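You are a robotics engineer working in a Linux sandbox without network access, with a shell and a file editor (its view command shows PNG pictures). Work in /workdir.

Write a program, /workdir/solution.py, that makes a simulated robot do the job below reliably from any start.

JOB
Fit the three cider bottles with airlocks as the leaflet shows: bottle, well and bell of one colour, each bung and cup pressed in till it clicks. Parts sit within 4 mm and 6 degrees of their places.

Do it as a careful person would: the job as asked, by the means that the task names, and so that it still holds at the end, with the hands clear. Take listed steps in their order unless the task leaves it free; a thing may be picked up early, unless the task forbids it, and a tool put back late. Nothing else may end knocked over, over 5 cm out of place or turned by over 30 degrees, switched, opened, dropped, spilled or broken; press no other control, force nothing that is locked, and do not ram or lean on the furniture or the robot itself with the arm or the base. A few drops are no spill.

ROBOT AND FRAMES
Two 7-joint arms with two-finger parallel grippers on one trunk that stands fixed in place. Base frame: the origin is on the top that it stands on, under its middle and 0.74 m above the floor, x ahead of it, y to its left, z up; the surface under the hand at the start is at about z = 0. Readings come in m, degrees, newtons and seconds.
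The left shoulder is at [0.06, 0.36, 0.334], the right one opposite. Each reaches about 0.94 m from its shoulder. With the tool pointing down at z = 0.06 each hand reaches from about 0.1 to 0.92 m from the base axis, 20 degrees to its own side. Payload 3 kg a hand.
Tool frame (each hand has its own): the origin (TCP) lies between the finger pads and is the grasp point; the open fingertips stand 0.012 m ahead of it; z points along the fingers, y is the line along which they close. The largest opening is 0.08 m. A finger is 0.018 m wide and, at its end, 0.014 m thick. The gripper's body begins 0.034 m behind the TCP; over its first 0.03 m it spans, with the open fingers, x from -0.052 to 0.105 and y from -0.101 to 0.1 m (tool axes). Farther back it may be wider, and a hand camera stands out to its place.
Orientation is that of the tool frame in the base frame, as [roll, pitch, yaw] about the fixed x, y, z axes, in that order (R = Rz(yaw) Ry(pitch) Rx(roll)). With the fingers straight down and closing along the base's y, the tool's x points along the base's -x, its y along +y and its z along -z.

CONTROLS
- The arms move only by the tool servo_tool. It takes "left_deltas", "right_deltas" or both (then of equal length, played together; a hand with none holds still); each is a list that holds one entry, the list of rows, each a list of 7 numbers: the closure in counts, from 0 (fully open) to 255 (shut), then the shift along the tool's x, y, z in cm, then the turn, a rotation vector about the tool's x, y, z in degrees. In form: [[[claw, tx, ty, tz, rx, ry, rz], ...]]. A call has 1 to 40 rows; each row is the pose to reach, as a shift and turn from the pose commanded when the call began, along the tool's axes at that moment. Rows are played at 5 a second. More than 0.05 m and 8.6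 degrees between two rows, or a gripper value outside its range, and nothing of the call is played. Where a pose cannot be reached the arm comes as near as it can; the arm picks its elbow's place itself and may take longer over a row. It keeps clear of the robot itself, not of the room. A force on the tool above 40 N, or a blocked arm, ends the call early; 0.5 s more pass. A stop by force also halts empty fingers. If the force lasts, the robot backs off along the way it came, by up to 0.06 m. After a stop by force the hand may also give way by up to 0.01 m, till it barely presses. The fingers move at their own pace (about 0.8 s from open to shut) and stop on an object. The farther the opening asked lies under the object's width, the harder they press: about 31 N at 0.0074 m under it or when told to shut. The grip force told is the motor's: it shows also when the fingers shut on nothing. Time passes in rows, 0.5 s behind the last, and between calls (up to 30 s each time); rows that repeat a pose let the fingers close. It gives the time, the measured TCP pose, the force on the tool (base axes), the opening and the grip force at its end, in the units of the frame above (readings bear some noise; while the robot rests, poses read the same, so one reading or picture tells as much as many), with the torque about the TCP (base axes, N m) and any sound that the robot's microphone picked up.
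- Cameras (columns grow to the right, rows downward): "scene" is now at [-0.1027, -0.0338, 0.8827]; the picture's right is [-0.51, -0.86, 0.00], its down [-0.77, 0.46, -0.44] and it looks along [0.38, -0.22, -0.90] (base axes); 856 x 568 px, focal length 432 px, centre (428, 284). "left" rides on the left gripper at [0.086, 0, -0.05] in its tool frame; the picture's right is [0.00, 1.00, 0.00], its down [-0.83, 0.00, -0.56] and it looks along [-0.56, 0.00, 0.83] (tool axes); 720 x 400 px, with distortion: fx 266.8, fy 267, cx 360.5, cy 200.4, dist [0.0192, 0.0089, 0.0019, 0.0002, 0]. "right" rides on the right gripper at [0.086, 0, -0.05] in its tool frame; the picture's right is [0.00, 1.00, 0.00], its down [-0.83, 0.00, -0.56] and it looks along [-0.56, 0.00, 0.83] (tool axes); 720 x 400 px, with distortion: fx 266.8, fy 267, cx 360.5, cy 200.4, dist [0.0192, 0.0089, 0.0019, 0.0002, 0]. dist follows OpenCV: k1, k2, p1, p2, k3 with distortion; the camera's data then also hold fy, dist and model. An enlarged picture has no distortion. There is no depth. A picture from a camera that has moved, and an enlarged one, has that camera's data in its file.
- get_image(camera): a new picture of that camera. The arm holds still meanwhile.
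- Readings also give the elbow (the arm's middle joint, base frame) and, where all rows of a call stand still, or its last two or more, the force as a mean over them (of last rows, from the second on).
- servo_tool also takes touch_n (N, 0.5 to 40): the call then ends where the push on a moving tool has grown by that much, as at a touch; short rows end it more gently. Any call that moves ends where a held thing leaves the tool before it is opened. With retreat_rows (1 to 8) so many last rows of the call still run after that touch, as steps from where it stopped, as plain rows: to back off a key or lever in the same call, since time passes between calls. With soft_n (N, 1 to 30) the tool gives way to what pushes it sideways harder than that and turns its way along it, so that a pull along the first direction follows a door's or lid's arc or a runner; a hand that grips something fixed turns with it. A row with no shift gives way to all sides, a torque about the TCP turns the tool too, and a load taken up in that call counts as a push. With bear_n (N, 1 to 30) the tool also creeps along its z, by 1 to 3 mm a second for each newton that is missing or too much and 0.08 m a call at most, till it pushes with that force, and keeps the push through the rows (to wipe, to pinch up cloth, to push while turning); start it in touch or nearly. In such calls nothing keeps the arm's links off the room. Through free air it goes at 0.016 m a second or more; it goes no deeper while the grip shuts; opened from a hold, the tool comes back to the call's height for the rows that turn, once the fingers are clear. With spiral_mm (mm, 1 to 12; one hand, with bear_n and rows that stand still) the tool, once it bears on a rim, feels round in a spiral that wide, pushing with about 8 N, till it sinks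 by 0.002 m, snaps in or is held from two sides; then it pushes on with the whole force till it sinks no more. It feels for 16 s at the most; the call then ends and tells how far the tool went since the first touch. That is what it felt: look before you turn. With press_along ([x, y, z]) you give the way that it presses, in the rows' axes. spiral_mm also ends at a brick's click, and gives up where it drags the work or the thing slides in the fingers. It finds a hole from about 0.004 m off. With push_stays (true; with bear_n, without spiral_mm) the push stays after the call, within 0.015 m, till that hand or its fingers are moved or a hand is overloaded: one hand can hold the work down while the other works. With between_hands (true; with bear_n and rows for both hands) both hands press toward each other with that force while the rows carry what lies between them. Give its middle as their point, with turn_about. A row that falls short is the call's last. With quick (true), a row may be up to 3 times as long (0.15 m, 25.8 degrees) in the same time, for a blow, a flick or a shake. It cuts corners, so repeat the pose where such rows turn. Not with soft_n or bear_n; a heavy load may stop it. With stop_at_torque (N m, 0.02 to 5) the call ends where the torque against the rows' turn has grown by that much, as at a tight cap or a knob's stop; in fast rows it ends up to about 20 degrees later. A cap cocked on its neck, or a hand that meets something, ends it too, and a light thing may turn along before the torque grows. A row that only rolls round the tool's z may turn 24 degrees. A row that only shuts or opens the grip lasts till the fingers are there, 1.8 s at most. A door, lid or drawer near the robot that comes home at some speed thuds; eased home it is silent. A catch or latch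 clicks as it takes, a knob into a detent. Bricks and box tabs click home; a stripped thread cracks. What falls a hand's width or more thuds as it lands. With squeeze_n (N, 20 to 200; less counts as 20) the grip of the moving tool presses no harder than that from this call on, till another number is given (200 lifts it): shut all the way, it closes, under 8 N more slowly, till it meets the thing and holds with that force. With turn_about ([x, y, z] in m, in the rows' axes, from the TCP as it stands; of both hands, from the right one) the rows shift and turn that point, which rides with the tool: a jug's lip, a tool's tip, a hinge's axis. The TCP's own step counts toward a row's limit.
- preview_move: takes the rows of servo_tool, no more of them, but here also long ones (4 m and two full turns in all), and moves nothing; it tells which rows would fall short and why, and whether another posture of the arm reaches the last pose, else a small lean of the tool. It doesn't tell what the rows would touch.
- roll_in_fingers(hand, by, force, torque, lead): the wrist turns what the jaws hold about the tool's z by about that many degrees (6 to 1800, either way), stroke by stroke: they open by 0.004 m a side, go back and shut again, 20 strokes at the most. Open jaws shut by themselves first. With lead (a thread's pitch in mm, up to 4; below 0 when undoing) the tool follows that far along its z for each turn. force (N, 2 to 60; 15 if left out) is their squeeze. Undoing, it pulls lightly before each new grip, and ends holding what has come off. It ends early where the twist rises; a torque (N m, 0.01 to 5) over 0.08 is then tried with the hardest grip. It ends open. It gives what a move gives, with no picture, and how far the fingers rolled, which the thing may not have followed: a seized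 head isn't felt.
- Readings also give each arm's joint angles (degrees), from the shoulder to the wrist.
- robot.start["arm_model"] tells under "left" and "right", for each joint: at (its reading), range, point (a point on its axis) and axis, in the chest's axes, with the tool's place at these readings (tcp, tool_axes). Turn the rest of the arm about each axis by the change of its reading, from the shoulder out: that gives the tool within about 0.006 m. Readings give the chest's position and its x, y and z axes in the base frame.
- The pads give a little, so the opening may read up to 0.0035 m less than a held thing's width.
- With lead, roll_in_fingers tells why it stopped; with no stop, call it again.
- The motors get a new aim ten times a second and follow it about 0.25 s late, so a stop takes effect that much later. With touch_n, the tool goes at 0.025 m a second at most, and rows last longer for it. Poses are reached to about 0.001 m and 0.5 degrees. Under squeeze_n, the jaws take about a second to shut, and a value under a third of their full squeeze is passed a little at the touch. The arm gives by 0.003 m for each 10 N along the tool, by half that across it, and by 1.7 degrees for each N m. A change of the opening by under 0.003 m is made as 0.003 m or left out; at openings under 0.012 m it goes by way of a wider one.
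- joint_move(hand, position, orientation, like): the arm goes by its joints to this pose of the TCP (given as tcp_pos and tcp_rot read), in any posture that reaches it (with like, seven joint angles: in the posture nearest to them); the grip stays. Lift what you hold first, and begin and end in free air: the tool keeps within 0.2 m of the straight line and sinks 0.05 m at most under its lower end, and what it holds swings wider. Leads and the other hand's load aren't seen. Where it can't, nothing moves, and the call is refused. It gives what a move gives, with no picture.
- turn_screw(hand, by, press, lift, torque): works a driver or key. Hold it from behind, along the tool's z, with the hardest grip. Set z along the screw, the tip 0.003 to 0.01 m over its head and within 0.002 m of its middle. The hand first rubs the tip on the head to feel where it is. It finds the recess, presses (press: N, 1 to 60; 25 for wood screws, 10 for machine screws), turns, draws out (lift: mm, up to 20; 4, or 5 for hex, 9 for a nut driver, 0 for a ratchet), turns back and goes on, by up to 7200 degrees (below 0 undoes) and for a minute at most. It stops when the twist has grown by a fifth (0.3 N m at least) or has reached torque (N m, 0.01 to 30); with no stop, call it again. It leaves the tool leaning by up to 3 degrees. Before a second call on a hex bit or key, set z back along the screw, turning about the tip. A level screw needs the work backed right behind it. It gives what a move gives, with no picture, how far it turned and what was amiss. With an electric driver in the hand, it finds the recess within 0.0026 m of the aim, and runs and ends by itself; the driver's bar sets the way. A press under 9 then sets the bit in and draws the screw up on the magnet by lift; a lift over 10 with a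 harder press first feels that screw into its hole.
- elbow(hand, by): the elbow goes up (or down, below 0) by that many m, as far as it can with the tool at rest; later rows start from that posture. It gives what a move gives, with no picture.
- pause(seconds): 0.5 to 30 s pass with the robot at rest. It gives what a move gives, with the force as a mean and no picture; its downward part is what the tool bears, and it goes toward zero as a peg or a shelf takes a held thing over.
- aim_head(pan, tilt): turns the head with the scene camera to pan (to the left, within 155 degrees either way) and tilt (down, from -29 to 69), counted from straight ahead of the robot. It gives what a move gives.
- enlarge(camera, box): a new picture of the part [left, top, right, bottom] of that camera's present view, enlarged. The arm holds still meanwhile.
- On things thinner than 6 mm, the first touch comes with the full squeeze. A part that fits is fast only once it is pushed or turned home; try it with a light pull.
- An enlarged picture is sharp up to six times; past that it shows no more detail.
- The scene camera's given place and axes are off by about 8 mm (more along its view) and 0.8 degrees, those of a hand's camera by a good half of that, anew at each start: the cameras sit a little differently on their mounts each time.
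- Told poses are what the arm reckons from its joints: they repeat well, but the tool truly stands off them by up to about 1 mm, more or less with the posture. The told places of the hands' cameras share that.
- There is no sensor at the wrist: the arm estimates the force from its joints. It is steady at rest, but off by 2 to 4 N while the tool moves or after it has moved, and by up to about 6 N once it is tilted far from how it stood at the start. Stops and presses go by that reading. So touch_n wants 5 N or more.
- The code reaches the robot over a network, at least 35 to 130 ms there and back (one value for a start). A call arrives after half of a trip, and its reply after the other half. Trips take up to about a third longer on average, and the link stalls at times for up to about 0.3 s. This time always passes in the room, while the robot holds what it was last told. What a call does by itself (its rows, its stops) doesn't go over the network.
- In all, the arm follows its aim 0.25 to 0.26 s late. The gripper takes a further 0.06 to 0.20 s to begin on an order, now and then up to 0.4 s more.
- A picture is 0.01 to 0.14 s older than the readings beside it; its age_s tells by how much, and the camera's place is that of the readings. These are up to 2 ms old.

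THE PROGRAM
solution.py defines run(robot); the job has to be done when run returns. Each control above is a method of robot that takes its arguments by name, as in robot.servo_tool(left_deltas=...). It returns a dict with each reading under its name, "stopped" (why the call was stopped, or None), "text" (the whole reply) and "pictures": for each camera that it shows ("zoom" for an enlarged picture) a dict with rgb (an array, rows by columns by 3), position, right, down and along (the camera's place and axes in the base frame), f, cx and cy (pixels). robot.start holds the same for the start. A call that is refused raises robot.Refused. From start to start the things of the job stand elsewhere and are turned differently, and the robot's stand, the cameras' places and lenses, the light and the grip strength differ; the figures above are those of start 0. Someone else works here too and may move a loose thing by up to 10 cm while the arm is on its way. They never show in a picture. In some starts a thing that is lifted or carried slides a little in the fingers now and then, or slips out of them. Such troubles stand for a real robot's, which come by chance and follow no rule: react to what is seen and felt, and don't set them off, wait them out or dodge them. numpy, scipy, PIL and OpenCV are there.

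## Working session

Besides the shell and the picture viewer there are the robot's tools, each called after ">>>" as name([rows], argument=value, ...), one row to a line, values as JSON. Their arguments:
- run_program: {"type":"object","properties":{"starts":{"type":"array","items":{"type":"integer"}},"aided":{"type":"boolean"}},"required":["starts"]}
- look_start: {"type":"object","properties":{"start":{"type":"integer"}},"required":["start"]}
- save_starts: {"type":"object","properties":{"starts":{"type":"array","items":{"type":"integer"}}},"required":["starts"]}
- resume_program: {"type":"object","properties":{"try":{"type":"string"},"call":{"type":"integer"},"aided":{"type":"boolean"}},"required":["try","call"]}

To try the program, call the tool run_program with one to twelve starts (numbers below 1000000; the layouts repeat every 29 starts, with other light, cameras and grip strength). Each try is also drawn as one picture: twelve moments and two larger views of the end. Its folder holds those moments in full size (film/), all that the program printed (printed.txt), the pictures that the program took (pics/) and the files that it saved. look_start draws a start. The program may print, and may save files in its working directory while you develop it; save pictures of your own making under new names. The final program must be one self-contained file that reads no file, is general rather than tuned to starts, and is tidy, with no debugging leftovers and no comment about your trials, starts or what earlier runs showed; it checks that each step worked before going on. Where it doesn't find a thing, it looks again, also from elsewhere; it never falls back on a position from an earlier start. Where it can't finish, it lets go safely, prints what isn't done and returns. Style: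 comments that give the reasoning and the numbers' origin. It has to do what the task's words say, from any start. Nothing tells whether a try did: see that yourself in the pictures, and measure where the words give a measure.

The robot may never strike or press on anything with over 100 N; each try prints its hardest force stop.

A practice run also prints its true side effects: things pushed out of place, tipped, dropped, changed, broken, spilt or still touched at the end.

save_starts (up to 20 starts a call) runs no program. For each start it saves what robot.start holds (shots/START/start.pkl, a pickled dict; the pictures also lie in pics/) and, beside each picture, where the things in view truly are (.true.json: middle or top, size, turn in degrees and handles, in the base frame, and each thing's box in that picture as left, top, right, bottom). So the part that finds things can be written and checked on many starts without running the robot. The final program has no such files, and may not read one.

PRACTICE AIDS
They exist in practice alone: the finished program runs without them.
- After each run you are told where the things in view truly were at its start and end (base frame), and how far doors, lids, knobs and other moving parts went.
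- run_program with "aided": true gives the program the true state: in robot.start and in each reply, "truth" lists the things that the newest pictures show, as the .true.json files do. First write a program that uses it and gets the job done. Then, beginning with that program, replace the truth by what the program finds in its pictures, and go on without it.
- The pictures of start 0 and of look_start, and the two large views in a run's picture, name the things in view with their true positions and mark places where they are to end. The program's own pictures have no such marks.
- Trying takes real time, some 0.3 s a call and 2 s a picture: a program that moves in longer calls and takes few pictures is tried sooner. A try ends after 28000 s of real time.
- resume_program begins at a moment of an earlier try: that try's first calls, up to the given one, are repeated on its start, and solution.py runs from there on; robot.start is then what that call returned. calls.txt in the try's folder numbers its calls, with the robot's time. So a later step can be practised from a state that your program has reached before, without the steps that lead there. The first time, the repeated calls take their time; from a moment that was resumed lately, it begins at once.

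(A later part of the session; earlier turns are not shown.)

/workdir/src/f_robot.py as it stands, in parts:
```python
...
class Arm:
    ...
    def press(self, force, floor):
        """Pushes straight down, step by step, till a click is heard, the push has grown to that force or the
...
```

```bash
                if back and abs(opening - arm.opening) > 0.004:
                    arm.grip(opening)
            if np.linalg.norm(T[:3, 3] - arm.T[:3, 3]) > 0.0015:
                arm.creep(T, TOUCH)
            arm.grip(0)
            # Rubber gives by a quarter of its width, and the pads by 3.5 mm.
            if not 0.7 * stance.hold.width - 0.0035 < arm.opening < stance.hold.width + 0.004:
                arm.grip(opening)
                raise Trouble(f"the fingers did not close on the {part} as they should")
        except Trouble:
            arm.glide(shifted(arm.T, min((entry[:3, 3] - arm.T[:3, 3]) @ T[:3, 2], 0) * T[:3, 2]))
            raise
        self.table.loose.remove(part)
        # The pads have set its axis midway between them.
        T = np.linalg.inv(arm.T) @ part.T
        arm.hold = stance.hold._replace(T=in_hand(T[:3, 2] * [1, 0, 1], T[:3, 3] * [1, 0, 1]))
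        arm.load = part.moved(arm.hold.T)
        return part

    def reaim(self, arm, part, hold, T, allowed):
        """The grasp, and its opening, that is most like the tool pose T now that the part is seen better."""
        poses, cost, opening = picking(self.scope(arm).without(part), hold, part, 2)
        turns = np.degrees(Rotation.from_matrix(T[:3, :3].T @ poses[:, :3, :3]).magnitude())
        k = np.argmin(cost + turns / 6)
        if np.linalg.norm(poses[k, :3, 3] - T[:3, 3]) > allowed or turns[k] > 20 or np.isinf(cost[k]):
            raise Trouble(f"the {part} lies otherwise than planned for")
        return poses[k], opening[k]

    # ------------------------------------------------------------ putting down
    def carry(self, arm, goal):
        """Takes the held part to above the goal, in a stance that suits the way it now sits in the fingers."""
        scope, hold = self.scope(arm), arm.hold._replace(T=arm.load.T)
        options = stances(scope, hold, *placing(scope, hold, goal), goal.rise)
        options = sorted(options, key=lambda option: option.cost + travel(option.above, arm.q) / 250)[:6]
        return options[self.go(arm, *(option.above for option in options))]

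    def let_go(self, arm, opening):
        """Opens, and backs the hand off along its fingers. Returns the part as it was left."""
        part, arm.load = arm.carried, None
        arm.grip(opening)
        arm.glide(shifted(arm.T, -BACK * arm.T[:3, 2]), 0.015)
        return part

    def set_down(self, arm, goal):
        stance = self.carry(arm, goal)
        self.look_in_hand(arm)
        drop = lowest(arm.carried) - lowest(arm.load.moved(stance.T @ stance.hold.T))
        T = shifted(stance.T, (arm.T[2, 3] - drop - stance.T[2, 3]) * UP)
        arm.creep(shifted(T, 0.012 * UP))
        arm.glide(shifted(T, -0.001 * UP), 0.003, touch_n=TOUCH)
        if arm.T[2, 3] - T[2, 3] > 0.006:
            raise Trouble(f"the {arm.load} meets something before it is down")
        part = self.let_go(arm, stance.opening + 0.006)
        self.table.loose.append(part)
        self.relocate(part, [self.look_at(arm, part.centre, 0.08)], afresh=True)

    def put_away(self, arm, origin):
        """Frees the hand after a mishap: the part goes to a free spot, or back to the pose origin."""
        part = arm.carried
        goals = [rest_goal(part, spot, tilts) for tilts in SET_DOWN[part.kind] for spot in self.table.free_spots(part)]
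        for goal in goals + [Goal(spun(origin), LIFT[part.kind], None)]:
            try:
                return self.set_down(arm, goal)
            except Trouble:
                if not arm.load:
                    raise
        # With no way to anywhere, it is lowered where it is till it rests on something.
        arm.rise(-lowest(arm.carried), 0.005, touch_n=TOUCH)
        raise Trouble(f"the {part} had to be left where it was", self.let_go(arm, arm.hold.width + 0.012).centre)

    # ------------------------------------------------------------ fitting
    def line_up(self, arm, colour):
        """Brings the held part to just above its seat and returns the tool pose that seats it; or None if the
        part has turned so far in the fingers that the hand needs another stance. Part and base are
        measured in one picture, so that most of the camera's error drops out."""
        table, kind = self.table, arm.load.kind
        for clear in (0.01, 0.006):
            view = self.look_in_hand(arm, 0.05)
            base = table.seat(kind, colour)[1]
            if base:
                seen, support = table.measure(base.kind, colour, [view], arm.carried)
                table.seated[base.kind, colour] = seen if support > 0.3 else base
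            if angle_between(arm.carried.axis, UP) > 8:
                return None
            T = aligned(arm.T, arm.load.T, table.seat(kind, colour)[0])
            arm.creep(shifted(T, (DEPTHS[kind] + clear) * UP))
        return T

    def enter(self, arm, T):
        """Lowers the held part toward the tool pose T till it bears. Tells whether it has found its hole:
        a push fit is then at least 6 mm in, and a loose fit within 5 mm of its seat."""
        push_fit = arm.load.kind in PUSH_FITS
        for feel in (False, True):
            if feel:
                arm.stay(bear_n=10, spiral_mm=5, press_along=(arm.T[:3, :3].T @ -UP).tolist())
            arm.glide(shifted(arm.T, (T[2, 3] - 0.003 - arm.T[2, 3]) * UP) if feel else shifted(T, -0.003 * UP),
                      0.003, touch_n=TOUCH)
            if push_fit and arm.T[2, 3] - T[2, 3] > 0.008:
                arm.press(11, T[2, 3] + 0.007)
            if arm.T[2, 3] - T[2, 3] < (0.009 if push_fit else 0.005):
                return True
        return False

    def seat(self, arm, colour):
        """Fits the held part at the well of that colour, in up to three tries."""
        table, kind, clicks = self.table, arm.load.kind, arm.clicks
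        for _ in range(3):
            stance = self.carry(arm, table.goal(kind, colour))
            hover, T = arm.T[2, 3], self.line_up(arm, colour)
            if T is not None and self.enter(arm, T):
                break
            arm.rise(hover - arm.T[2, 3])
        else:
            self.failed[arm.side].append(stance.T)
            raise Trouble(f"the {arm.load} does not find its hole")
        if kind in PUSH_FITS and arm.clicks == clicks:
            arm.press(PRESS, T[2, 3] - 0.005)
        table.seated[kind, colour] = self.let_go(arm, max(stance.opening, arm.hold.width + 0.012))
        self.confirm(arm, kind, colour, kind not in PUSH_FITS or arm.clicks > clicks)

    def proud(self, kind, colour, views):
        """By how much a fitted part stands proud of its seat, or None if the views do not show it there."""
        table = self.table
        fits = [table.measure(kind, colour, views, proud=h) for h in np.arange(0, DEPTHS[kind] + 0.001, 0.005)]
        part, support = max(fits, key=lambda found: found[1] + 0.08 * (found is fits[0]))
        if support < 0.3:
            return None
        table.seated[kind, colour] = part
        return part.T[2, 3] - table.seat(kind, colour)[0][2, 3]

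    def side_views(self, target):
        """Views of the stacks from the robot's side and slantwise from above, where nothing hides them."""
        for azimuth, (radius, height) in itertools.product((0, 35, -35), ((0.17, 0.17), (0.12, 0.25))):
            eye = target + turn(UP, azimuth) @ [-radius, 0, height]
            for arm in (self.active, self.other(self.active)):
                if self.aim_camera(arm, eye, target, spread=180):
                    return [self.look_at(arm, target, radius) for radius in (0.16, 0.08)]
        raise Trouble("the stacks cannot be looked at")

    def confirm(self, arm, kind, colour, clicked):
        """Makes sure by eye that the part sits on its seat, from a second side if the first raises a doubt.
        A push fit that has not clicked is pressed from above. What still is not home counts as loose again."""
        table = self.table
        part = table.seated[kind, colour]
        proud = self.proud(kind, colour, [self.look_at(arm, part.centre, part.radius + 0.02)])
        if proud is None or proud > 0.003:
            proud = self.proud(kind, colour, self.side_views(part.centre))
        if proud is not None and kind in PUSH_FITS and not clicked:
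            clicked = self.press_home(kind, colour)
            proud = self.proud(kind, colour, self.side_views(part.centre))
        if proud is None or proud > (0.004 if clicked else 0.002):
            part = table.seated.pop((kind, colour))
            table.loose += [] if proud is None else [part]
            raise Trouble(f"the {part} does not sit on its seat", part.centre)

    def press_home(self, kind, colour):
        """Presses a part down with the fingertips, 18 mm apart so that they bear on a bung's top as well as
        on a cup's rim. Tells whether it clicked."""
        part, seat = self.table.seated[kind, colour], self.table.seat(kind, colour)[0]
        hold = Hold(pose(turn([0, 1, 0], 180), (part.size[2] + 0.012) * UP), 0.018, 0)
        options = []
        for scope in self.scopes(self.table):
            scope = scope.without(part)
            options += [(stance.cost + scope.delay, scope.side, stance)
                        for stance in stances(scope, hold, *picking(scope, hold, part), 0.02)]
        if not options:
            return False
        _, side, stance = min(options, key=lambda option: option[0])
        arm = self.arms[side]
        self.use(arm)
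        arm.grip(hold.width)
        self.go(arm, stance.back)
        clicks, floor = arm.clicks, stance.T[2, 3] - (part.T[2, 3] - seat[2, 3]) - 0.004
        arm.creep(shifted(stance.T, 0.012 * UP))
        arm.rise(floor - arm.T[2, 3], 0.003, touch_n=TOUCH)
        arm.press(PRESS, floor)
        arm.rise(BACK)
        return arm.clicks > clicks

    def transfer(self, move, colour=None):
        """Picks a part and fits it at the well of that colour or, with no colour, sets it down at its goal."""
        arm = self.arms[move.side]
        try:
            part = self.pick(arm, move.part, move.pick)
        except Trouble:
            self.failed[arm.side].append(move.pick.T)
            raise
        try:
            arm.rise(LIFT[part.kind])
            self.look_in_hand(arm)
            if colour:
                self.seat(arm, colour)
            else:
                self.set_down(arm, move.goal)
        except Trouble:
            if arm.load:
                self.failed[arm.side].append(move.pick.T)
                arm.rise(0.04)
                self.put_away(arm, part.T)
            raise

    # ------------------------------------------------------------ deciding what to do next
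    def direct_move(self, table, part, colours, bound=np.inf):
        """The best move of the part to its seat at one of those wells, and that well's colour."""
        best = None, None
        for colour in [colour for colour in colours if part.colour in (None, colour)]:
            move = best_move(self.scopes(table), part, table.goal(part.kind, colour), bound)
            if move:
                best, bound = (move, colour), move.cost
        return best

    def prospect(self, part, T):
        """What it will cost to seat the part from the pose T when its turn comes."""
        table = self.table.foreseen(part, T)
        colours = [colour for colour in table.vacant(part.kind) if part.colour in (None, colour)]
        move, _ = self.direct_move(table, table.loose[-1], colours[-1:], 2 * AWKWARD)
        return move.cost if move else np.inf

    def move_aside(self, part):
        """The best move of the part to a free spot, from which it can be seated well; and both costs summed."""
        best, bound = None, np.inf
        for spot in self.table.free_spots(part):
            for tilts in SET_DOWN[part.kind]:
                move = best_move(self.scopes(self.table), part, rest_goal(part, spot, tilts), bound - 1.5)
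                if move:
                    cost = move.cost + min(self.prospect(part, move.place.T @ move.place.hold.T), 3 * AWKWARD)
                    if cost < bound:
                        best, bound = move, cost
            if best and bound < best.cost + 3:
                break
        return best, bound

    def make_room(self, part):
        """A move of the neighbour that keeps the hands from the part, or None."""
        table = self.table
        near = sorted((p for p in table.loose if p is not part), key=lambda p: p.distance(part.centre[None])[0])[:4]
        for count in range(len(near) + 1):
            if can_take(self.scopes(table.without(near[:count])), part):
                return next((move for move, _ in map(self.move_aside, near[:count][::-1]) if move), None)
        return None

    def clear_rack(self):
        """A move of a part that lies in a well or would be walled in by the bottles, or None."""
        table = self.table
        for part in [p for p in table.loose if p.kind != "bottle"]:
            room = min(table.room(part, colour) for colour in table.vacant("bottle"))
            if room < 0.006:
                move = self.move_aside(part)[0] or self.make_room(part)
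                if not move:
                    raise Trouble(f"no way is found to take the {part} out of the rack")
                return move
            if room < 0.13 and all(np.linalg.norm(part.centre - place) > 0.01 for place in self.passed):
                later = self.prospect(part, part.T)
                move, cost = self.move_aside(part) if later > AWKWARD - 2 else (None, np.inf)
                if move and cost - move.cost < later - 2:
                    return move
                self.passed.append(part.centre)
        return None

    def next_move(self, kind):
        """The move that seats one more part of that kind, and its well's colour; or a move toward that."""
        table = self.table
        move = kind == "bottle" and self.clear_rack()
        if move:
            return move, None
        parts, colours = [p for p in table.loose if p.kind == kind], table.vacant(kind)
        if not parts:
            raise Trouble(f"a {kind} is not to be found")
        # A cup is held from the side, and the middle bottle is best reached while its neighbours are bare.
        if kind == "cup" and table.colours[1] in colours:
            colours = [table.colours[1]]
        best = None, None
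        for part in parts:
            found = self.direct_move(table, part, colours, best[0].cost if best[0] else np.inf)
            best = found if found[0] else best
        if best[0] and best[0].cost < AWKWARD:
            return best
        move, cost = min(map(self.move_aside, parts), key=lambda found: found[1])
        if best[0] and not cost < best[0].cost + 2:
            return best
        move = move or next(filter(None, map(self.make_room, parts)), None)
        if not move:
            raise Trouble(f"no way is found to take a {kind}")
        return move, None

    def inspect(self):
        """Looks over the finished stacks. A bell is the one part that a knock could have taken off its seat."""
        table = self.table
        views = self.side_views(table.seat("bell", table.colours[1])[0][:3, 3])[:1]
        for colour in COLOURS:
            proud = self.proud("bell", colour, views)
            if proud is None or proud > 0.003:
                self.confirm(self.active, "bell", colour, True)

    def work(self):
        """Goes through the leaflet's steps. Each mishap is met by looking and planning anew, and the number
        of moves is bounded at several times the twelve that the job takes."""
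        near, sought, troubles = None, [], 0
        for _ in range(60):
            try:
                if not self.table:
                    self.survey()
                kind = next((kind for kind in ORDER if self.table.vacant(kind)), None)
                if not kind:
                    return self.inspect()
                missing = self.table.missing()
                if missing != sought or all(part.kind != kind for part in self.table.loose):
                    self.hunt(near, 50 * troubles)
                    sought = self.table.missing()
                self.transfer(*self.next_move(kind))
            except Trouble as trouble:
                print(f"Trying anew: {trouble}.")
                near, troubles = trouble.near, troubles + 1
                if troubles > 15:
                    break
        return None

    def run(self):
        self.work()
        for arm in (self.active, self.other(self.active)):
            try:
                self.park(arm)
            except Trouble as trouble:
                print(f"Not parked: {trouble}.")
        undone = [f"{kind} at the {colour} well" for kind in ORDER for colour in COLOURS
                  if not self.table or colour in self.table.vacant(kind)]
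        print(f"Not done: {', '.join(undone)}." if undone else "All three bottles are fitted with their airlocks.")
EOF
cat >> src/d_grasp.py <<'EOF'


def can_take(scopes, part):
    """Whether one of the arms can pick the part up at all."""
    scopes = [scope.without(part) for scope in scopes]
    picks = ((hold, picking(scopes[0], hold, part)) for hold in HOLDS[part.kind])
    return any(stances(scope, hold, *pick, LIFT[part.kind]) for hold, pick in picks for scope in scopes)


EOF
python - <<'EOF'
s=open('/workdir/src/dev_main.py').read()
s=s.replace("""lambda s, r, arm, v: f'sup {fit(arm.load.moved(arm.T @ arm.load.T), [v], (0.0005,), (1e-5,) * 6)[1]:.2f} slant""","""lambda s, r, arm, v: f'sup {r[0]:.2f}/{r[1]:.2f} slant""")
s=s.replace("_transfer = Job.transfer","""_wrap('proud', lambda s, r, kind, colour, v: f'{kind} {colour} {None if r is None else round(r * 1000, 1)} sup {s.table.measure(kind, colour, v)[1]:.2f} {_truth(s.robot, s.table.seated[kind, colour])}')
_wrap('enter', lambda s, r, arm, T: f'{r} short {np.round((arm.T[:3, 3] - T[:3, 3]) * 1000, 1)} F {arm.force}')
_wrap('press_home', lambda s, r, *a: r)
_wrap('line_up', lambda s, r, arm, c: (lambda b: b and f'base {_truth(s.robot, b)}')(s.table.seat(arm.load.kind, c)[1]))
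_press = Arm.press
def _pr(self, force, floor):
    n = self.robot.n; _press(self, force, floor)
    print(f'[{self.robot.n}] press {force} steps {self.robot.n - n} above floor {(self.T[2, 3] - floor) * 1000:.1f} F {self.force}')
Arm.press = _pr
_transfer = Job.transfer""")
open('/workdir/src/dev_main.py','w').write(s)
s=open('/workdir/src/dev_rec.py').read()
s=s.replace("print(f'[{s.n}]', name, ex)","print(f'[{s.n}]', name, [e.replace('the force on the tool changed by as much as was asked', 'TOUCH').split('; the commanded')[0] for e in ex])")
open('/workdir/src/dev_rec.py','w').write(s)
s=open('/workdir/tmp/t21.py').read()
s=s.replace("s.passed=set()","s.passed=[]").replace("j.step(kind)","j.transfer(*j.next_move(kind))")
open('/workdir/tmp/t21.py','w').write(s)
EOF
./build.sh dev_main; python -c "import solution"; export OMP_NUM_THREADS=1 OPENBLAS_NUM_THREADS=1; python tmp/t27.py 2>&1 | grep -v "Warn\|arm\|hand\|up" | cut -c1-200
(python tmp/t19.py 5 6; python tmp/t21.py 5 6) > tmp/o1.txt 2>&1 & (python tmp/t19.py 14 15; python tmp/t21.py 14 15); wait; cat tmp/o1.txt
```

```text
019_start146.pkl 95 
[array([  59.,   23.,   18.,  123.,   -6.,   50., -167.])] 0.005609750747680664
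020_start146.pkl 237 
[array([ -12.,  -11.,   13.,  148.,    2.,   87., -182.])] 0.004899740219116211
020_start147.pkl 93 
[array([ -19.,  -18.,   -3.,  134.,    3.,   44., -131.]), array([ -28.,   24.,   -5.,  122.,   -1.,   48., -191.])] 0.06619930267333984
018_start143 26s []
143 53s  cup>ASIDE(t89>89):l2.7(105,12) bot:l0.6(0,156) bot:l0.4(0,156) bot:r1.1(30,156) bun:r0.8(-15,27) bun:l0.9(15,26) bun>ASIDE(t179>109):r3.6(-135,1) bun:r3.0(105,25) cup:l1.8(75,52) cup:l1.7(105,52) cup:r11.0(90,38) bel:r1.0(-30,54) bel:r1.1(45,54) bel:l2.7(0,52)
016_start121 25s []
121 28s  bun>ASIDE(t0>0):l9.1(0,37) cup>ASIDE(t89>90):r5.5(135,8) bot:r0.5(15,156) bot:l0.8(0,156) bot:l0.8(-15,156) bun:r0.8(15,26) bun:r1.1(30,26) bun:r2.7(45,26) cup:r1.0(-60,52) cup:r1.4(60,52) cup:r2.3(90,45) bel:r0.6(-15,52) bel:r1.0(-30,54) bel:r0.8(30,54)
```

```bash
cd /workdir
(while true; do echo "$(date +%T) $(free -m | awk '/Mem/{print $3}') $(pgrep -fc robot_link)"; sleep 60; done > tmp/mem.txt 2>&1 &)
```

```text
(no output)
```

>>> run_program(starts=[146,147,148,149,150,151], aided=true)

```text
start 146: the program ran to its end; ended at 699 s after 607 calls; force stops 0; side effects: none; picture: runs/021_start146/film.png
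truly, at the start (base frame, m): green cider bottle middle [0.253, 0.358, 0.084], turned -2.0 degrees; green airlock bell middle [0.403, -0.113, 0.028], turned 174.0 degrees; yellow cider bottle middle [0.401, 0.441, 0.084], turned -63.0 degrees; yellow airlock bell middle [0.265, -0.06, 0.044], turned 130.0 degrees; red cider bottle middle [0.138, 0.183, 0.084], turned 158.0 degrees; red airlock bell middle [0.177, -0.172, 0.028], turned 123.0 degrees; rubber bung middle [0.38, -0.429, 0.016], turned 34.0 degrees; airlock cup middle [0.407, 0.157, 0.019], turned -153.0 degrees; rubber bung middle [0.34, 0.01, 0.016], turned -51.0 degrees; airlock cup middle [0.145, -0.087, 0.019], turned 111.0 degrees; rubber bung middle [0.174, -0.336, 0.016], turned -19.0 degrees; airlock cup middle [0.163, -0.267, 0.019], turned -106.0 degrees; leaflet middle [0.602, 0.102, 0.133], turned -101.0 degrees
truly, at the end (base frame, m): green cider bottle middle [0.269, 0.15, 0.1], turned 18.0 degrees; green airlock bell middle [0.403, -0.113, 0.028], turned 174.0 degrees; yellow cider bottle middle [0.269, 0.05, 0.1], turned -133.0 degrees; red cider bottle middle [0.27, -0.049, 0.1], turned 163.0 degrees; red airlock bell middle [0.177, -0.172, 0.028], turned 123.0 degrees; rubber bung middle [0.269, 0.15, 0.186], turned 49.0 degrees; airlock cup middle [0.407, 0.157, 0.019], turned -153.0 degrees; rubber bung middle [0.269, 0.05, 0.186], turned -38.0 degrees; airlock cup middle [0.391, 0.273, 0.019], turned -150.0 degrees; rubber bung middle [0.174, -0.336, 0.016], turned -19.0 degrees; airlock cup middle [0.163, -0.267, 0.019], turned -106.0 degrees
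 [ 0.174 -0.336  0.016] tilt 0 -> [0.302 0.379 0.033] left cost 10.9 slant 45 h 30.0 cpu 105
[520] t=596 relocate bung err [ 0.1 -0.4  0.1] tilt 0.0/0 sup 0.76
[523] t=599 relocate bung err [ 0.3 -0.2  0.1] tilt 0.0/0 sup 0.78
[523] t=599 relocate bung err [ 0.2 -0.3  0.2] tilt 0.0/0 sup 0.77
[524] preview_move ["left hand would fall short: row 1, 2 (row 1: the arm would meet the robot's body; short by 0.008 m and 0.0 degrees; no clear posture reaches the last pose from here)"]
Trying anew: the left arm cannot move straight on.
[525] MOVE bung at [ 0.174 -0.336  0.016] tilt 0 -> [0.305 0.378 0.036] left cost 11.4 slant 45 h 33.5 cpu 109
[535] t=613 relocate bung err [-0.1 -0.1  0.1] tilt 0.0/0 sup 0.75
[538] t=615 relocate bung err [-0.1 -0.1  0.1] tilt 0.0/0 sup 0.79
[538] t=615 relocate bung err [-0.1 -0.1  0.1] tilt 0.0/0 sup 0.77
[539] preview_move ["left hand would fall short: row 2 (row 2: the arm would meet the robot's body; short by 0.02 m and 0.0 degrees; no clear posture reaches the last pose from here; it does with the tool turned by [-8.0, 11.0, 8.0] degrees about the base axes)"]
Trying anew: the left arm cannot move straight on.
[540] MOVE bung at [ 0.174 -0.336  0.016] tilt 0 -> red right cost 10.8 slant 45 h 33.5 cpu 112
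[562] t=646 relocate bung err [-0.2 -0.5  0. ] tilt 0.0/0 sup 0.79
[565] t=648 relocate bung err [ 0.1 -0.4  0. ] tilt 0.0/0 sup 0.79
[565] t=648 relocate bung err [-0.  -0.5  0.1] tilt 0.0/0 sup 0.79
[566] preview_move ["right hand would fall short: row 1, 2 (row 1: the arm would meet the robot's body; short by 0.004 m and 0.0 degrees; no clear posture reaches the last pose from here)"]
Trying anew: the right arm cannot move straight on.
[567] MOVE bung at [ 0.174 -0.336  0.016] tilt 0 -> [0.302 0.38  0.033] left cost 13.4 slant -30 h 30.0 cpu 117
[589] t=681 relocate bung err [ 1.4 -0.7 -0.2] tilt 0.0/0 sup 0.75
[592] t=682 relocate bung err [ 0.  -0.7 -0.1] tilt 0.0/0 sup 0.74
[592] t=682 relocate bung err [ 1.3 -0.5 -0. ] tilt 0.0/0 sup 0.74
[593] preview_move ["left hand would fall short: row 2 (row 2: the arm would meet the robot's body; short by 0.016 m and 0.0 degrees; no clear posture reaches the last pose from here; it does with the tool turned by [-12.0, 7.0, 5.0] degrees about the base axes)"]
Trying anew: the left arm cannot move straight on.
Not done: bung at the red well, cup at the green well, cup at the yellow well, cup at the red well, bell at the green well, bell at the yellow well, bell at the red well.

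start 147: the program ran to its end; ended at 888 s after 755 calls; force stops 0; side effects: none; picture: runs/021_start147/film.png
truly, at the start (base frame, m): green cider bottle middle [0.296, 0.676, 0.084], turned 22.0 degrees; green airlock bell middle [0.13, 0.129, 0.023], turned -177.0 degrees; yellow airlock bell middle [0.532, -0.032, 0.028], turned 87.0 degrees; red cider bottle middle [0.376, 0.486, 0.084], turned -172.0 degrees; red airlock bell middle [0.444, 0.098, 0.028], turned -59.0 degrees; rubber bung middle [0.17, -0.191, 0.016], turned -46.0 degrees; airlock cup middle [0.52, 0.035, 0.019], turned 65.0 degrees; rubber bung middle [0.156, 0.177, 0.016], turned 72.0 degrees; airlock cup middle [0.345, 0.156, 0.019], turned 93.0 degrees; rubber bung middle [0.515, -0.114, 0.016], turned -70.0 degrees; airlock cup middle [0.239, -0.1, 0.019], turned 95.0 degrees; leaflet middle [0.611, 0.287, 0.133], turned -86.0 degrees; airlock board middle [0.374, -0.045, 0.016], turned -86.0 degrees
truly, at the end (base frame, m): green cider bottle middle [0.271, 0.351, 0.1], turned 21.0 degrees; green airlock bell middle [0.271, 0.352, 0.255], turned 117.0 degrees; yellow cider bottle middle [0.27, 0.25, 0.1], turned 117.0 degrees; yellow airlock bell middle [0.269, 0.249, 0.255], turned 101.0 degrees; red cider bottle middle [0.271, 0.149, 0.1], turned 153.0 degrees; red airlock bell middle [0.269, 0.15, 0.255], turned -61.0 degrees; rubber bung middle [0.271, 0.149, 0.185], turned -67.0 degrees; airlock cup middle [0.271, 0.149, 0.225], turned -94.0 degrees; rubber bung middle [0.271, 0.351, 0.185], turned -98.0 degrees; airlock cup middle [0.271, 0.351, 0.225], turned 88.0 degrees; rubber bung middle [0.27, 0.25, 0.185], turned 71.0 degrees;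 airlock cup middle [0.27, 0.25, 0.225], turned 30.0 degrees
 short [-0.2 -0.8 -1.2] F [-1.3  0.8  5.1]
[654] t=773 proud bell red -0.5 sup 0.70 err [ 0.1  0.2 -0.5] tilt 0.3/0
[654] MOVE yellow bell at [ 0.531 -0.033  0.028] tilt 0 -> yellow right cost 0.8 slant -15 h 51.5 cpu 101
[670] t=793 relocate yellow bell err [-2.7 -2.4 -0.1] tilt 0.0/0 sup 0.70
[673] t=795 relocate yellow bell err [-2.3 -2.  -0.1] tilt 0.0/0 sup 0.73
[673] t=795 relocate yellow bell err [-2.4 -2.2 -0.1] tilt 0.0/0 sup 0.71
[676] t=798 relocate yellow bell err [-2.2 -1.7 -0. ] tilt 0.0/0 sup 0.68
[676] t=798 relocate yellow bell err [-2.2 -1.8 -0.1] tilt 0.1/0 sup 0.71
[679] t=802 held sup 0.70/0.70 slant -16 h 51.1 w 0.0168 err [-1.6 -1.9 -0.3] tilt 0.9/0
[685] t=809 held sup 0.64/0.64 slant -16 h 51.3 w 0.0168 err [-1.3 -2.1 -0.4] tilt 0.1/1
[688] t=810 held sup 0.65/0.65 slant -16 h 51.3 w 0.0168 err [-1.5 -2.4 -0.3] tilt 0.2/1
[690] t=811 line_up base err [-1.7 -2.9  0.3] tilt 0.0/0
[691] t=815 enter True short [-0.5  0.1  0.2] F [ 0.8 -0.4  7.7]
[694] t=819 proud bell yellow -0.8 sup 0.68 err [-1.5 -1.7 -0.8] tilt 0.1/0
[694] MOVE green bell at [0.493 0.644 0.018] tilt 77 -> green left cost 1.4 slant 75 h 51.5 cpu 103
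[712] t=841 relocate green bell err [-1.6 -0.3  0.1] tilt 77.0/75 sup 0.64
[715] t=843 relocate green bell err [-0.9 -0.2  0.1] tilt 76.9/75 sup 0.69
[715] t=843 relocate green bell err [-1.1 -0.3  0. ] tilt 76.9/75 sup 0.65
[718] t=845 relocate green bell err [-0.8  0.1 -0.1] tilt 77.0/76 sup 0.65
[718] t=845 relocate green bell err [-0.6 -0.1 -0.1] tilt 76.9/76 sup 0.66
[721] t=848 held sup 0.53/0.56 slant 73 h 53.2 w 0.0168 err [ 1.   0.1 -0.7] tilt 75.5/76
[728] t=856 held sup 0.50/0.55 slant 72 h 53.9 w 0.0168 err [ 0.   0.2 -1.5] tilt 1.5/0
[731] t=857 held sup 0.49/0.53 slant 73 h 53.7 w 0.0168 err [ 0.1  0.4 -1.1] tilt 1.5/2
[733] t=858 line_up base err [ 0.7  1.5 -0.5] tilt 0.3/0
[734] servo_tool ['stopped in row 14 (left hand): TOUCH']
[735] servo_tool ['the left tool went since the first touch: [-0.0004, 0.0007, -0.0067]', 'stopped in row 2 (left hand): it sank and bears again, or is held from two sides']
[736] t=866 enter True short [ 0.3  0.6 -1.5] F [-0.3 -0.6  5.6]
[739] t=869 proud bell green -0.8 sup 0.70 err [-0.   0.2 -0.8] tilt 0.5/0
[747] t=877 proud bell green -0.5 sup 0.67 err [-0.1  0.9 -0.5] tilt 0.2/0
[747] t=877 proud bell yellow 0.0 sup 0.62 err [-1.   0.2  0. ] tilt 0.3/0
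[747] t=877 proud bell red -0.6 sup 0.67 err [-0.  -0.7 -0.6] tilt 0.2/0
All three bottles are fitted with their airlocks.

start 148: the program ran to its end; ended at 620 s after 568 calls; force stops 0; side effects: none; picture: runs/021_start148/film.png
truly, at the start (base frame, m): green cider bottle middle [0.338, 0.471, 0.084], turned -96.0 degrees; green airlock bell middle [0.376, -0.138, 0.043], turned 3.0 degrees; yellow cider bottle middle [0.232, 0.539, 0.084], turned 74.0 degrees; yellow airlock bell middle [0.342, 0.074, 0.028], turned 80.0 degrees; red cider bottle middle [0.4, 0.3, 0.084], turned -34.0 degrees; red airlock bell middle [0.319, -0.193, 0.043], turned 85.0 degrees; rubber bung middle [0.228, -0.185, 0.031], turned 148.0 degrees; airlock cup middle [0.376, -0.043, 0.034], turned -60.0 degrees; rubber bung middle [0.162, -0.002, 0.016], turned 115.0 degrees; airlock cup middle [0.138, -0.183, 0.019], turned 146.0 degrees; rubber bung middle [0.338, -0.321, 0.016], turned -56.0 degrees; airlock cup middle [0.317, -0.059, 0.034], turned 5.0 degrees; leaflet middle [0.614, 0.1, 0.133], turned -87.0 degrees; airlock board middle [0.284, -0.147, 0.016], turned -93.0 degrees
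truly, at the end (base frame, m): green cider bottle middle [0.27, 0.251, 0.1], turned -142.0 degrees; green airlock bell middle [0.27, 0.252, 0.255], turned 103.0 degrees; yellow cider bottle middle [0.271, 0.151, 0.1], turned 6.0 degrees; yellow airlock bell middle [0.271, 0.15, 0.255], turned 80.0 degrees; red cider bottle middle [0.27, 0.051, 0.1], turned -65.0 degrees; red airlock bell middle [0.271, 0.052, 0.255], turned 101.0 degrees; rubber bung middle [0.271, 0.151, 0.185], turned 15.0 degrees; airlock cup middle [0.27, 0.251, 0.225], turned 45.0 degrees; rubber bung middle [0.27, 0.251, 0.185], turned -53.0 degrees; airlock cup middle [0.27, 0.051, 0.225], turned -26.0 degrees; rubber bung middle [0.27, 0.051, 0.185], turned -8.0 degrees; airlock cup middle [0.271, 0.15, 0.225], turned -95.0 degrees
d sup 0.68/0.70 slant -1 h 51.1 w 0.0167 err [ 0.6 -0.8 -0.1] tilt 0.3/0
[487] t=531 line_up base err [0.6 0.4 0.7] tilt 0.1/0
[488] t=534 enter True short [ 0.2 -0.3  0.2] F [0.2 1.8 6.6]
[491] t=538 proud bell red -0.3 sup 0.71 err [ 0.1 -1.  -0.3] tilt 0.3/0
[491] MOVE green bell at [ 0.375 -0.138  0.043] tilt 0 -> green left cost 0.9 slant 15 h 51.5 cpu 85
[497] t=544 relocate green bell err [-0.6 -1.6  0.1] tilt 0.0/0 sup 0.66
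[500] t=546 relocate green bell err [-0.6 -1.5  0. ] tilt 0.0/0 sup 0.67
[500] t=546 relocate green bell err [-0.6 -1.6  0.1] tilt 0.1/0 sup 0.66
[503] t=548 relocate green bell err [-0.8 -1.9 -0.1] tilt 0.0/0 sup 0.69
[503] t=548 relocate green bell err [-0.7 -1.7 -0. ] tilt 0.1/0 sup 0.67
[506] t=552 held sup 0.66/0.68 slant 14 h 52.3 w 0.0167 err [-0.6 -2.1 -0.9] tilt 0.8/0
[513] t=560 held sup 0.66/0.66 slant 15 h 52.6 w 0.0167 err [ 0.6 -0.5 -1.5] tilt 0.5/1
[516] t=561 held sup 0.66/0.66 slant 15 h 51.0 w 0.0167 err [ 0.7 -0.6  0.4] tilt 0.1/1
[518] t=562 line_up base err [0.4 0.2 0.1] tilt 0.1/0
[519] servo_tool ['stopped in row 16 (left hand): TOUCH']
[519] t=566 enter True short [0.5 0.1 0.3] F [1.4 0.  1.8]
[522] t=569 proud bell green -0.3 sup 0.64 err [ 0.1 -0.7 -0.3] tilt 0.3/0
[522] MOVE yellow bell at [0.343 0.073 0.028] tilt 0 -> yellow left cost 1.3 slant -45 h 54.0 cpu 88
[529] t=579 relocate yellow bell err [ 1.5 -3.  -0.1] tilt 0.0/0 sup 0.68
[532] t=580 relocate yellow bell err [ 1.5 -2.7 -0.2] tilt 0.0/0 sup 0.69
[532] t=580 relocate yellow bell err [ 1.3 -2.7 -0.2] tilt 0.0/0 sup 0.69
[535] t=583 relocate yellow bell err [ 1.6 -2.4 -0.6] tilt 0.0/0 sup 0.61
[535] t=583 relocate yellow bell err [ 1.  -2.3 -0.5] tilt 0.0/0 sup 0.65
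[538] t=586 held sup 0.61/0.61 slant -45 h 53.8 w 0.0167 err [ 1.8 -2.4 -0.5] tilt 0.4/1
[544] t=593 held sup 0.60/0.61 slant -45 h 53.5 w 0.0167 err [ 2.1 -2.6 -0.5] tilt 0.2/0
[547] t=594 held sup 0.58/0.58 slant -45 h 53.6 w 0.0167 err [ 1.7 -2.5 -1. ] tilt 0.2/0
[549] t=595 line_up base err [ 1.4 -2.  -0.4] tilt 0.3/0
[550] servo_tool ['stopped in row 16 (left hand): TOUCH']
[550] t=599 enter True short [0.2 0.1 0. ] F [1.4 1.4 2.3]
[553] t=602 proud bell yellow -0.3 sup 0.68 err [ 1.  -2.  -0.3] tilt 0.4/1
[562] t=612 proud bell green -0.2 sup 0.73 err [-0.3  0.3 -0.2] tilt 0.2/0
[562] t=612 proud bell yellow -0.4 sup 0.67 err [ 0.8 -0.  -0.4] tilt 0.1/1
[562] t=612 proud bell red -0.2 sup 0.73 err [ 0.1 -0.9 -0.2] tilt 0.0/0
All three bottles are fitted with their airlocks.

start 149: the program ran to its end; ended at 761 s after 583 calls; force stops 0; side effects: none; picture: runs/021_start149/film.png
truly, at the start (base frame, m): green cider bottle middle [0.033, 0.182, 0.084], turned -14.0 degrees; green airlock bell middle [0.414, -0.24, 0.028], turned 0.0 degrees; yellow cider bottle middle [0.414, 0.043, 0.084], turned -113.0 degrees; yellow airlock bell middle [0.433, -0.084, 0.028], turned 21.0 degrees; red cider bottle middle [0.445, 0.209, 0.084], turned -63.0 degrees; red airlock bell middle [0.371, -0.571, 0.028], turned 36.0 degrees; rubber bung middle [0.348, -0.135, 0.013], turned -34.0 degrees; airlock cup middle [0.5, -0.55, 0.019], turned -158.0 degrees; rubber bung middle [0.221, -0.34, 0.027], turned -77.0 degrees; airlock cup middle [0.179, -0.249, 0.019], turned -119.0 degrees; rubber bung middle [0.195, -0.338, 0.014], turned 148.0 degrees; airlock cup middle [0.297, -0.298, 0.019], turned -94.0 degrees; leaflet middle [0.609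, -0.07, 0.133], turned -83.0 degrees; airlock board middle [0.344, -0.441, 0.016], turned -92.0 degrees
truly, at the end (base frame, m): green cider bottle middle [0.269, 0.0, 0.1], turned -24.0 degrees; green airlock bell middle [0.414, -0.24, 0.028], turned 0.0 degrees; yellow cider bottle middle [0.269, -0.101, 0.1], turned -147.0 degrees; yellow airlock bell middle [0.433, -0.084, 0.028], turned 21.0 degrees; red cider bottle middle [0.269, -0.2, 0.1], turned -147.0 degrees; red airlock bell middle [0.371, -0.571, 0.028], turned 36.0 degrees; rubber bung middle [0.269, 0.0, 0.186], turned 8.0 degrees; airlock cup middle [0.5, -0.55, 0.019], turned -158.0 degrees; rubber bung middle [0.269, -0.2, 0.186], turned -97.0 degrees; airlock cup middle [0.26, 0.181, 0.019], turned -150.0 degrees; rubber bung middle [0.191, -0.339, 0.014], turned 125.0 degrees; airlock cup middle [0.292, 0.307, 0.019], turned 150.0 degrees
ound no way there; nothing moved.
[546] MOVE bung at [ 0.191 -0.342  0.015] tilt 90 -> [0.449 0.264 0.024] right cost 16.8 slant -105 h 21.2 cpu 126
[548] REFUSED joint_move it found no way there; nothing moved
[549] REFUSED joint_move it found no way there; nothing moved
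[550] REFUSED joint_move it found no way there; nothing moved
Trying anew: the right arm refuses a move: it found no way there; nothing moved.
[550] MOVE bung at [ 0.191 -0.342  0.015] tilt 90 -> [0.449 0.264 0.024] right cost 19.8 slant -105 h 21.2 cpu 131
[552] REFUSED joint_move it found no way there; nothing moved
[553] REFUSED joint_move it found no way there; nothing moved
[554] REFUSED joint_move it found no way there; nothing moved
Trying anew: the right arm refuses a move: it found no way there; nothing moved.
[554] MOVE bung at [ 0.191 -0.342  0.015] tilt 90 -> [0.449 0.264 0.024] right cost 22.8 slant -105 h 21.2 cpu 135
[556] REFUSED joint_move it found no way there; nothing moved
[557] REFUSED joint_move it found no way there; nothing moved
[558] REFUSED joint_move it found no way there; nothing moved
Trying anew: the right arm refuses a move: it found no way there; nothing moved.
[558] MOVE bung at [ 0.191 -0.342  0.015] tilt 90 -> [0.449 0.264 0.024] right cost 25.8 slant -105 h 21.2 cpu 140
[560] REFUSED joint_move it found no way there; nothing moved
[561] REFUSED joint_move it found no way there; nothing moved
[562] REFUSED joint_move it found no way there; nothing moved
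Trying anew: the right arm refuses a move: it found no way there; nothing moved.
[562] MOVE bung at [ 0.191 -0.342  0.015] tilt 90 -> [0.449 0.264 0.024] right cost 28.8 slant -105 h 21.2 cpu 145
[564] REFUSED joint_move it found no way there; nothing moved
[565] REFUSED joint_move it found no way there; nothing moved
[566] REFUSED joint_move it found no way there; nothing moved
Trying anew: the right arm refuses a move: it found no way there; nothing moved.
[566] MOVE bung at [ 0.191 -0.342  0.015] tilt 90 -> [0.449 0.264 0.024] right cost 31.8 slant -105 h 21.2 cpu 150
[568] REFUSED joint_move it found no way there; nothing moved
[569] REFUSED joint_move it found no way there; nothing moved
[570] REFUSED joint_move it found no way there; nothing moved
Trying anew: the right arm refuses a move: it found no way there; nothing moved.
Not done: bung at the yellow well, cup at the green well, cup at the yellow well, cup at the red well, bell at the green well, bell at the yellow well, bell at the red well.

start 150: the program ran to its end; ended at 205 s after 128 calls; force stops 0; side effects: none; picture: runs/021_start150/film.png
truly, at the start (base frame, m): green cider bottle middle [0.165, 0.045, 0.084], turned 23.0 degrees; green airlock bell middle [0.432, -0.464, 0.028], turned 89.0 degrees; yellow cider bottle middle [0.409, 0.005, 0.084], turned 179.0 degrees; yellow airlock bell middle [0.294, -0.513, 0.043], turned -7.0 degrees; red cider bottle middle [0.429, 0.134, 0.084], turned 31.0 degrees; red airlock bell middle [0.466, -0.668, 0.043], turned -38.0 degrees; rubber bung middle [0.35, -0.365, 0.013], turned 71.0 degrees; rubber bung middle [0.257, -0.245, 0.032], turned 41.0 degrees; airlock cup middle [0.461, -0.54, 0.034], turned 63.0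 degrees; rubber bung middle [0.43, -0.366, 0.016], turned 166.0 degrees; leaflet middle [0.62, -0.197, 0.133], turned -80.0 degrees; airlock board middle [0.357, -0.605, 0.016], turned -84.0 degrees
truly, at the end (base frame, m): green cider bottle middle [0.165, 0.045, 0.084], turned 23.0 degrees; green airlock bell middle [0.432, -0.464, 0.028], turned 89.0 degrees; yellow cider bottle middle [0.409, 0.005, 0.084], turned 179.0 degrees; yellow airlock bell middle [0.294, -0.513, 0.043], turned -7.0 degrees; red cider bottle middle [0.429, 0.134, 0.084], turned 31.0 degrees; red airlock bell middle [0.466, -0.668, 0.043], turned -38.0 degrees; rubber bung middle [0.35, -0.365, 0.013], turned 71.0 degrees; airlock cup middle [0.152, -0.634, 0.019], turned 125.0 degrees; rubber bung middle [0.261, -0.246, 0.029], turned 56.0 degrees; airlock cup middle [0.461, -0.54, 0.034], turned 63.0 degrees; rubber bung middle [0.43, -0.366, 0.016], turned 166.0 degrees; airlock cup middle [0.181, -0.446, 0.019], turned -9.0 degrees
66, 0.028], 0), ('yellow bell', [0.294, -0.515, 0.043], 0), ('red bell', [0.467, -0.67, 0.043], 0), ('bung', [0.431, -0.367, 0.016], 0), ('bung', [0.257, -0.246, 0.032], 0), ('bung', [0.35, -0.365, 0.014], 65), ('cup', [0.462, -0.542, 0.034], 90), ('cup', [0.153, -0.636, 0.02], 90), ('cup', [0.174, -0.457, 0.019], 90)]
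[54] MOVE bung at [ 0.257 -0.246  0.032] tilt 0 -> [0.29  0.259 0.04 ] left cost 9.3 slant 0 h 37.0 cpu 36
[71] t=101 relocate bung err [-0.1  0.5  0. ] tilt 0.0/0 sup 0.81
[74] t=104 relocate bung err [0.  0.1 0.1] tilt 0.0/0 sup 0.79
[74] t=104 relocate bung err [-0.   0.4  0.2] tilt 0.0/0 sup 0.81
[77] t=107 relocate bung err [-0.1 -0.3  0.2] tilt 0.0/0 sup 0.68
[77] t=107 relocate bung err [0.  0.2 0.3] tilt 0.0/0 sup 0.73
Trying anew: the bung has slipped from the fingers.
[97] MOVE cup at [ 0.174 -0.457  0.019] tilt 90 -> [0.316 0.269 0.022] right cost 5.8 slant -105 h 12.0 cpu 43
[109] t=155 relocate cup err [ 0.2 -2.5 -0.2] tilt 90.0/90 sup 0.60
[112] t=157 relocate cup err [-0.3 -4.2  1. ] tilt 89.9/90 sup 0.60
[112] t=157 relocate cup err [ 0.2 -2.7  0. ] tilt 89.9/90 sup 0.60
[116] t=160 relocate cup err [ 0.3 -2.4 -0.1] tilt 90.0/90 sup 0.59
[116] t=160 relocate cup err [ 0.2 -2.6  0.1] tilt 90.0/90 sup 0.59
Trying anew: the fingers did not close on the cup as they should.
Trying anew: no way is found to take the bung out of the rack.
Trying anew: no way is found to take the bung out of the rack.
Trying anew: no way is found to take the bung out of the rack.
Trying anew: no way is found to take the bung out of the rack.
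Trying anew: no way is found to take the bung out of the rack.
Trying anew: no way is found to take the bung out of the rack.
Trying anew: no way is found to take the bung out of the rack.
Trying anew: no way is found to take the bung out of the rack.
Trying anew: no way is found to take the bung out of the rack.
Trying anew: no way is found to take the bung out of the rack.
Trying anew: no way is found to take the bung out of the rack.
Trying anew: no way is found to take the bung out of the rack.
Trying anew: no way is found to take the bung out of the rack.
Trying anew: no way is found to take the bung out of the rack.
Not done: bottle at the green well, bottle at the yellow well, bottle at the red well, bung at the green well, bung at the yellow well, bung at the red well, cup at the green well, cup at the yellow well, cup at the red well, bell at the green well, bell at the yellow well, bell at the red well.

start 151: the program ran to its end; ended at 895 s after 770 calls; force stops 0; side effects: none; picture: runs/021_start151/film.png
truly, at the start (base frame, m): green cider bottle middle [0.085, 0.219, 0.084], turned -19.0 degrees; green airlock bell middle [0.166, -0.273, 0.028], turned 54.0 degrees; yellow cider bottle middle [0.331, 0.243, 0.084], turned -55.0 degrees; yellow airlock bell middle [0.384, -0.547, 0.043], turned 173.0 degrees; red cider bottle middle [0.137, -0.049, 0.084], turned 164.0 degrees; rubber bung middle [0.224, -0.099, 0.032], turned 58.0 degrees; airlock cup middle [0.272, -0.425, 0.034], turned 143.0 degrees; rubber bung middle [0.449, -0.507, 0.031], turned -169.0 degrees; airlock cup middle [0.36, -0.631, 0.019], turned 10.0 degrees; rubber bung middle [0.42, -0.603, 0.016], turned -85.0 degrees; airlock cup middle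 [0.443, -0.216, 0.019], turned -156.0 degrees; leaflet middle [0.583, -0.098, 0.133], turned -91.0 degrees; airlock board middle [0.333, -0.453, 0.016], turned -85.0 degrees
truly, at the end (base frame, m): green cider bottle middle [0.269, -0.05, 0.1], turned 7.0 degrees; green airlock bell middle [0.269, -0.051, 0.255], turned -3.0 degrees; yellow cider bottle middle [0.27, -0.151, 0.1], turned 176.0 degrees; yellow airlock bell middle [0.27, -0.152, 0.255], turned -178.0 degrees; red cider bottle middle [0.271, -0.251, 0.1], turned 170.0 degrees; red airlock bell middle [0.272, -0.25, 0.255], turned -168.0 degrees; rubber bung middle [0.271, -0.251, 0.185], turned 167.0 degrees; airlock cup middle [0.269, -0.05, 0.225], turned 35.0 degrees; rubber bung middle [0.269, -0.05, 0.185], turned -67.0 degrees; airlock cup middle [0.27, -0.151, 0.225], turned -30.0 degrees; rubber bung middle [0.27, -0.151, 0.185], turned 53.0 degrees; airlock cup middle [0.271, -0.251, 0.225], turned -52.0 degrees
1
[672] t=768 line_up base err [ 1.5 -1.6 -0.2] tilt 0.1/0
[673] servo_tool ['stopped in row 15 (right hand): TOUCH']
[674] servo_tool ['the right tool went since the first touch: [0.0043, -0.0032, -0.0012]']
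[675] t=790 enter True short [ 4.3 -2.1 -0.2] F [-1.8  0.3 11.4]
[678] t=794 proud bell green -0.6 sup 0.69 err [ 1.5 -1.3 -0.6] tilt 0.3/0
[678] MOVE red bell at [ 0.12  -0.497  0.014] tilt 79 -> [0.189 0.117 0.029] right cost 5.1 slant 120 h 8.5 cpu 93
[688] t=807 relocate red bell err [ 0.6  0.5 -0.8] tilt 81.2/77 sup 0.62
[691] t=808 relocate red bell err [1.  1.8 0.1] tilt 77.0/77 sup 0.67
[691] t=808 relocate red bell err [ 0.9  1.3 -1.9] tilt 80.2/77 sup 0.64
[694] t=812 relocate red bell err [1.  1.7 0.1] tilt 77.1/77 sup 0.69
[694] t=812 relocate red bell err [1.  1.7 0.1] tilt 77.1/77 sup 0.67
[697] t=815 held sup 0.65/0.66 slant 118 h 7.1 w 0.0226 err [0.2 1.2 0.8] tilt 77.9/77
[712] t=832 held sup 0.67/0.67 slant 118 h 8.3 w 0.0226 err [ 0.3 -0.6 -0.4] tilt 91.8/91
[718] t=838 relocate red bell err [ 0.9 -0.6  0.1] tilt 77.0/75 sup 0.64
[718] MOVE red bell at [0.184 0.111 0.018] tilt 77 -> red right cost 1.3 slant -75 h 51.5 cpu 95
[725] t=846 relocate red bell err [2.9 1.8 0.1] tilt 77.0/75 sup 0.59
[728] t=848 relocate red bell err [ 2.7  1.3 -0.1] tilt 76.9/75 sup 0.68
[728] t=848 relocate red bell err [ 2.8  1.5 -0.1] tilt 77.0/75 sup 0.63
[731] t=850 relocate red bell err [ 2.1  1.7 -0.2] tilt 77.0/76 sup 0.67
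[731] t=850 relocate red bell err [-0.9 -0.6 -2.8] tilt 74.2/76 sup 0.61
[736] t=854 held sup 0.68/0.70 slant -77 h 54.4 w 0.0166 err [ 2.   0.7 -0.7] tilt 76.4/76
[744] t=863 held sup 0.59/0.65 slant -77 h 52.7 w 0.0166 err [ 0.6  1.  -1.4] tilt 0.9/1
[747] t=864 held sup 0.61/0.64 slant -77 h 52.9 w 0.0166 err [ 0.   0.7 -1.9] tilt 0.3/0
[749] t=865 line_up base err [ 1.9  0.1 -2.2] tilt 0.1/0
[750] servo_tool ['stopped in row 14 (right hand): TOUCH']
[751] servo_tool ['the right tool went since the first touch: [0.0003, 0.0018, -0.0065]', 'stopped in row 2 (right hand): it sank and bears again, or is held from two sides']
[752] t=874 enter True short [ 0.3  2.1 -1.8] F [-2.1 -1.7  1.6]
[755] t=878 proud bell red -1.4 sup 0.66 err [ 0.1  1.1 -1.4] tilt 0.3/0
[764] t=887 proud bell green -0.9 sup 0.68 err [ 1.  -1.2 -0.9] tilt 0.1/0
[764] t=887 proud bell yellow -0.4 sup 0.69 err [ 0.9 -0.9 -0.4] tilt 0.2/0
[764] t=887 proud bell red 0.3 sup 0.70 err [ 0.5 -1.1  0.3] tilt 0.4/0
All three bottles are fitted with their airlocks.
```

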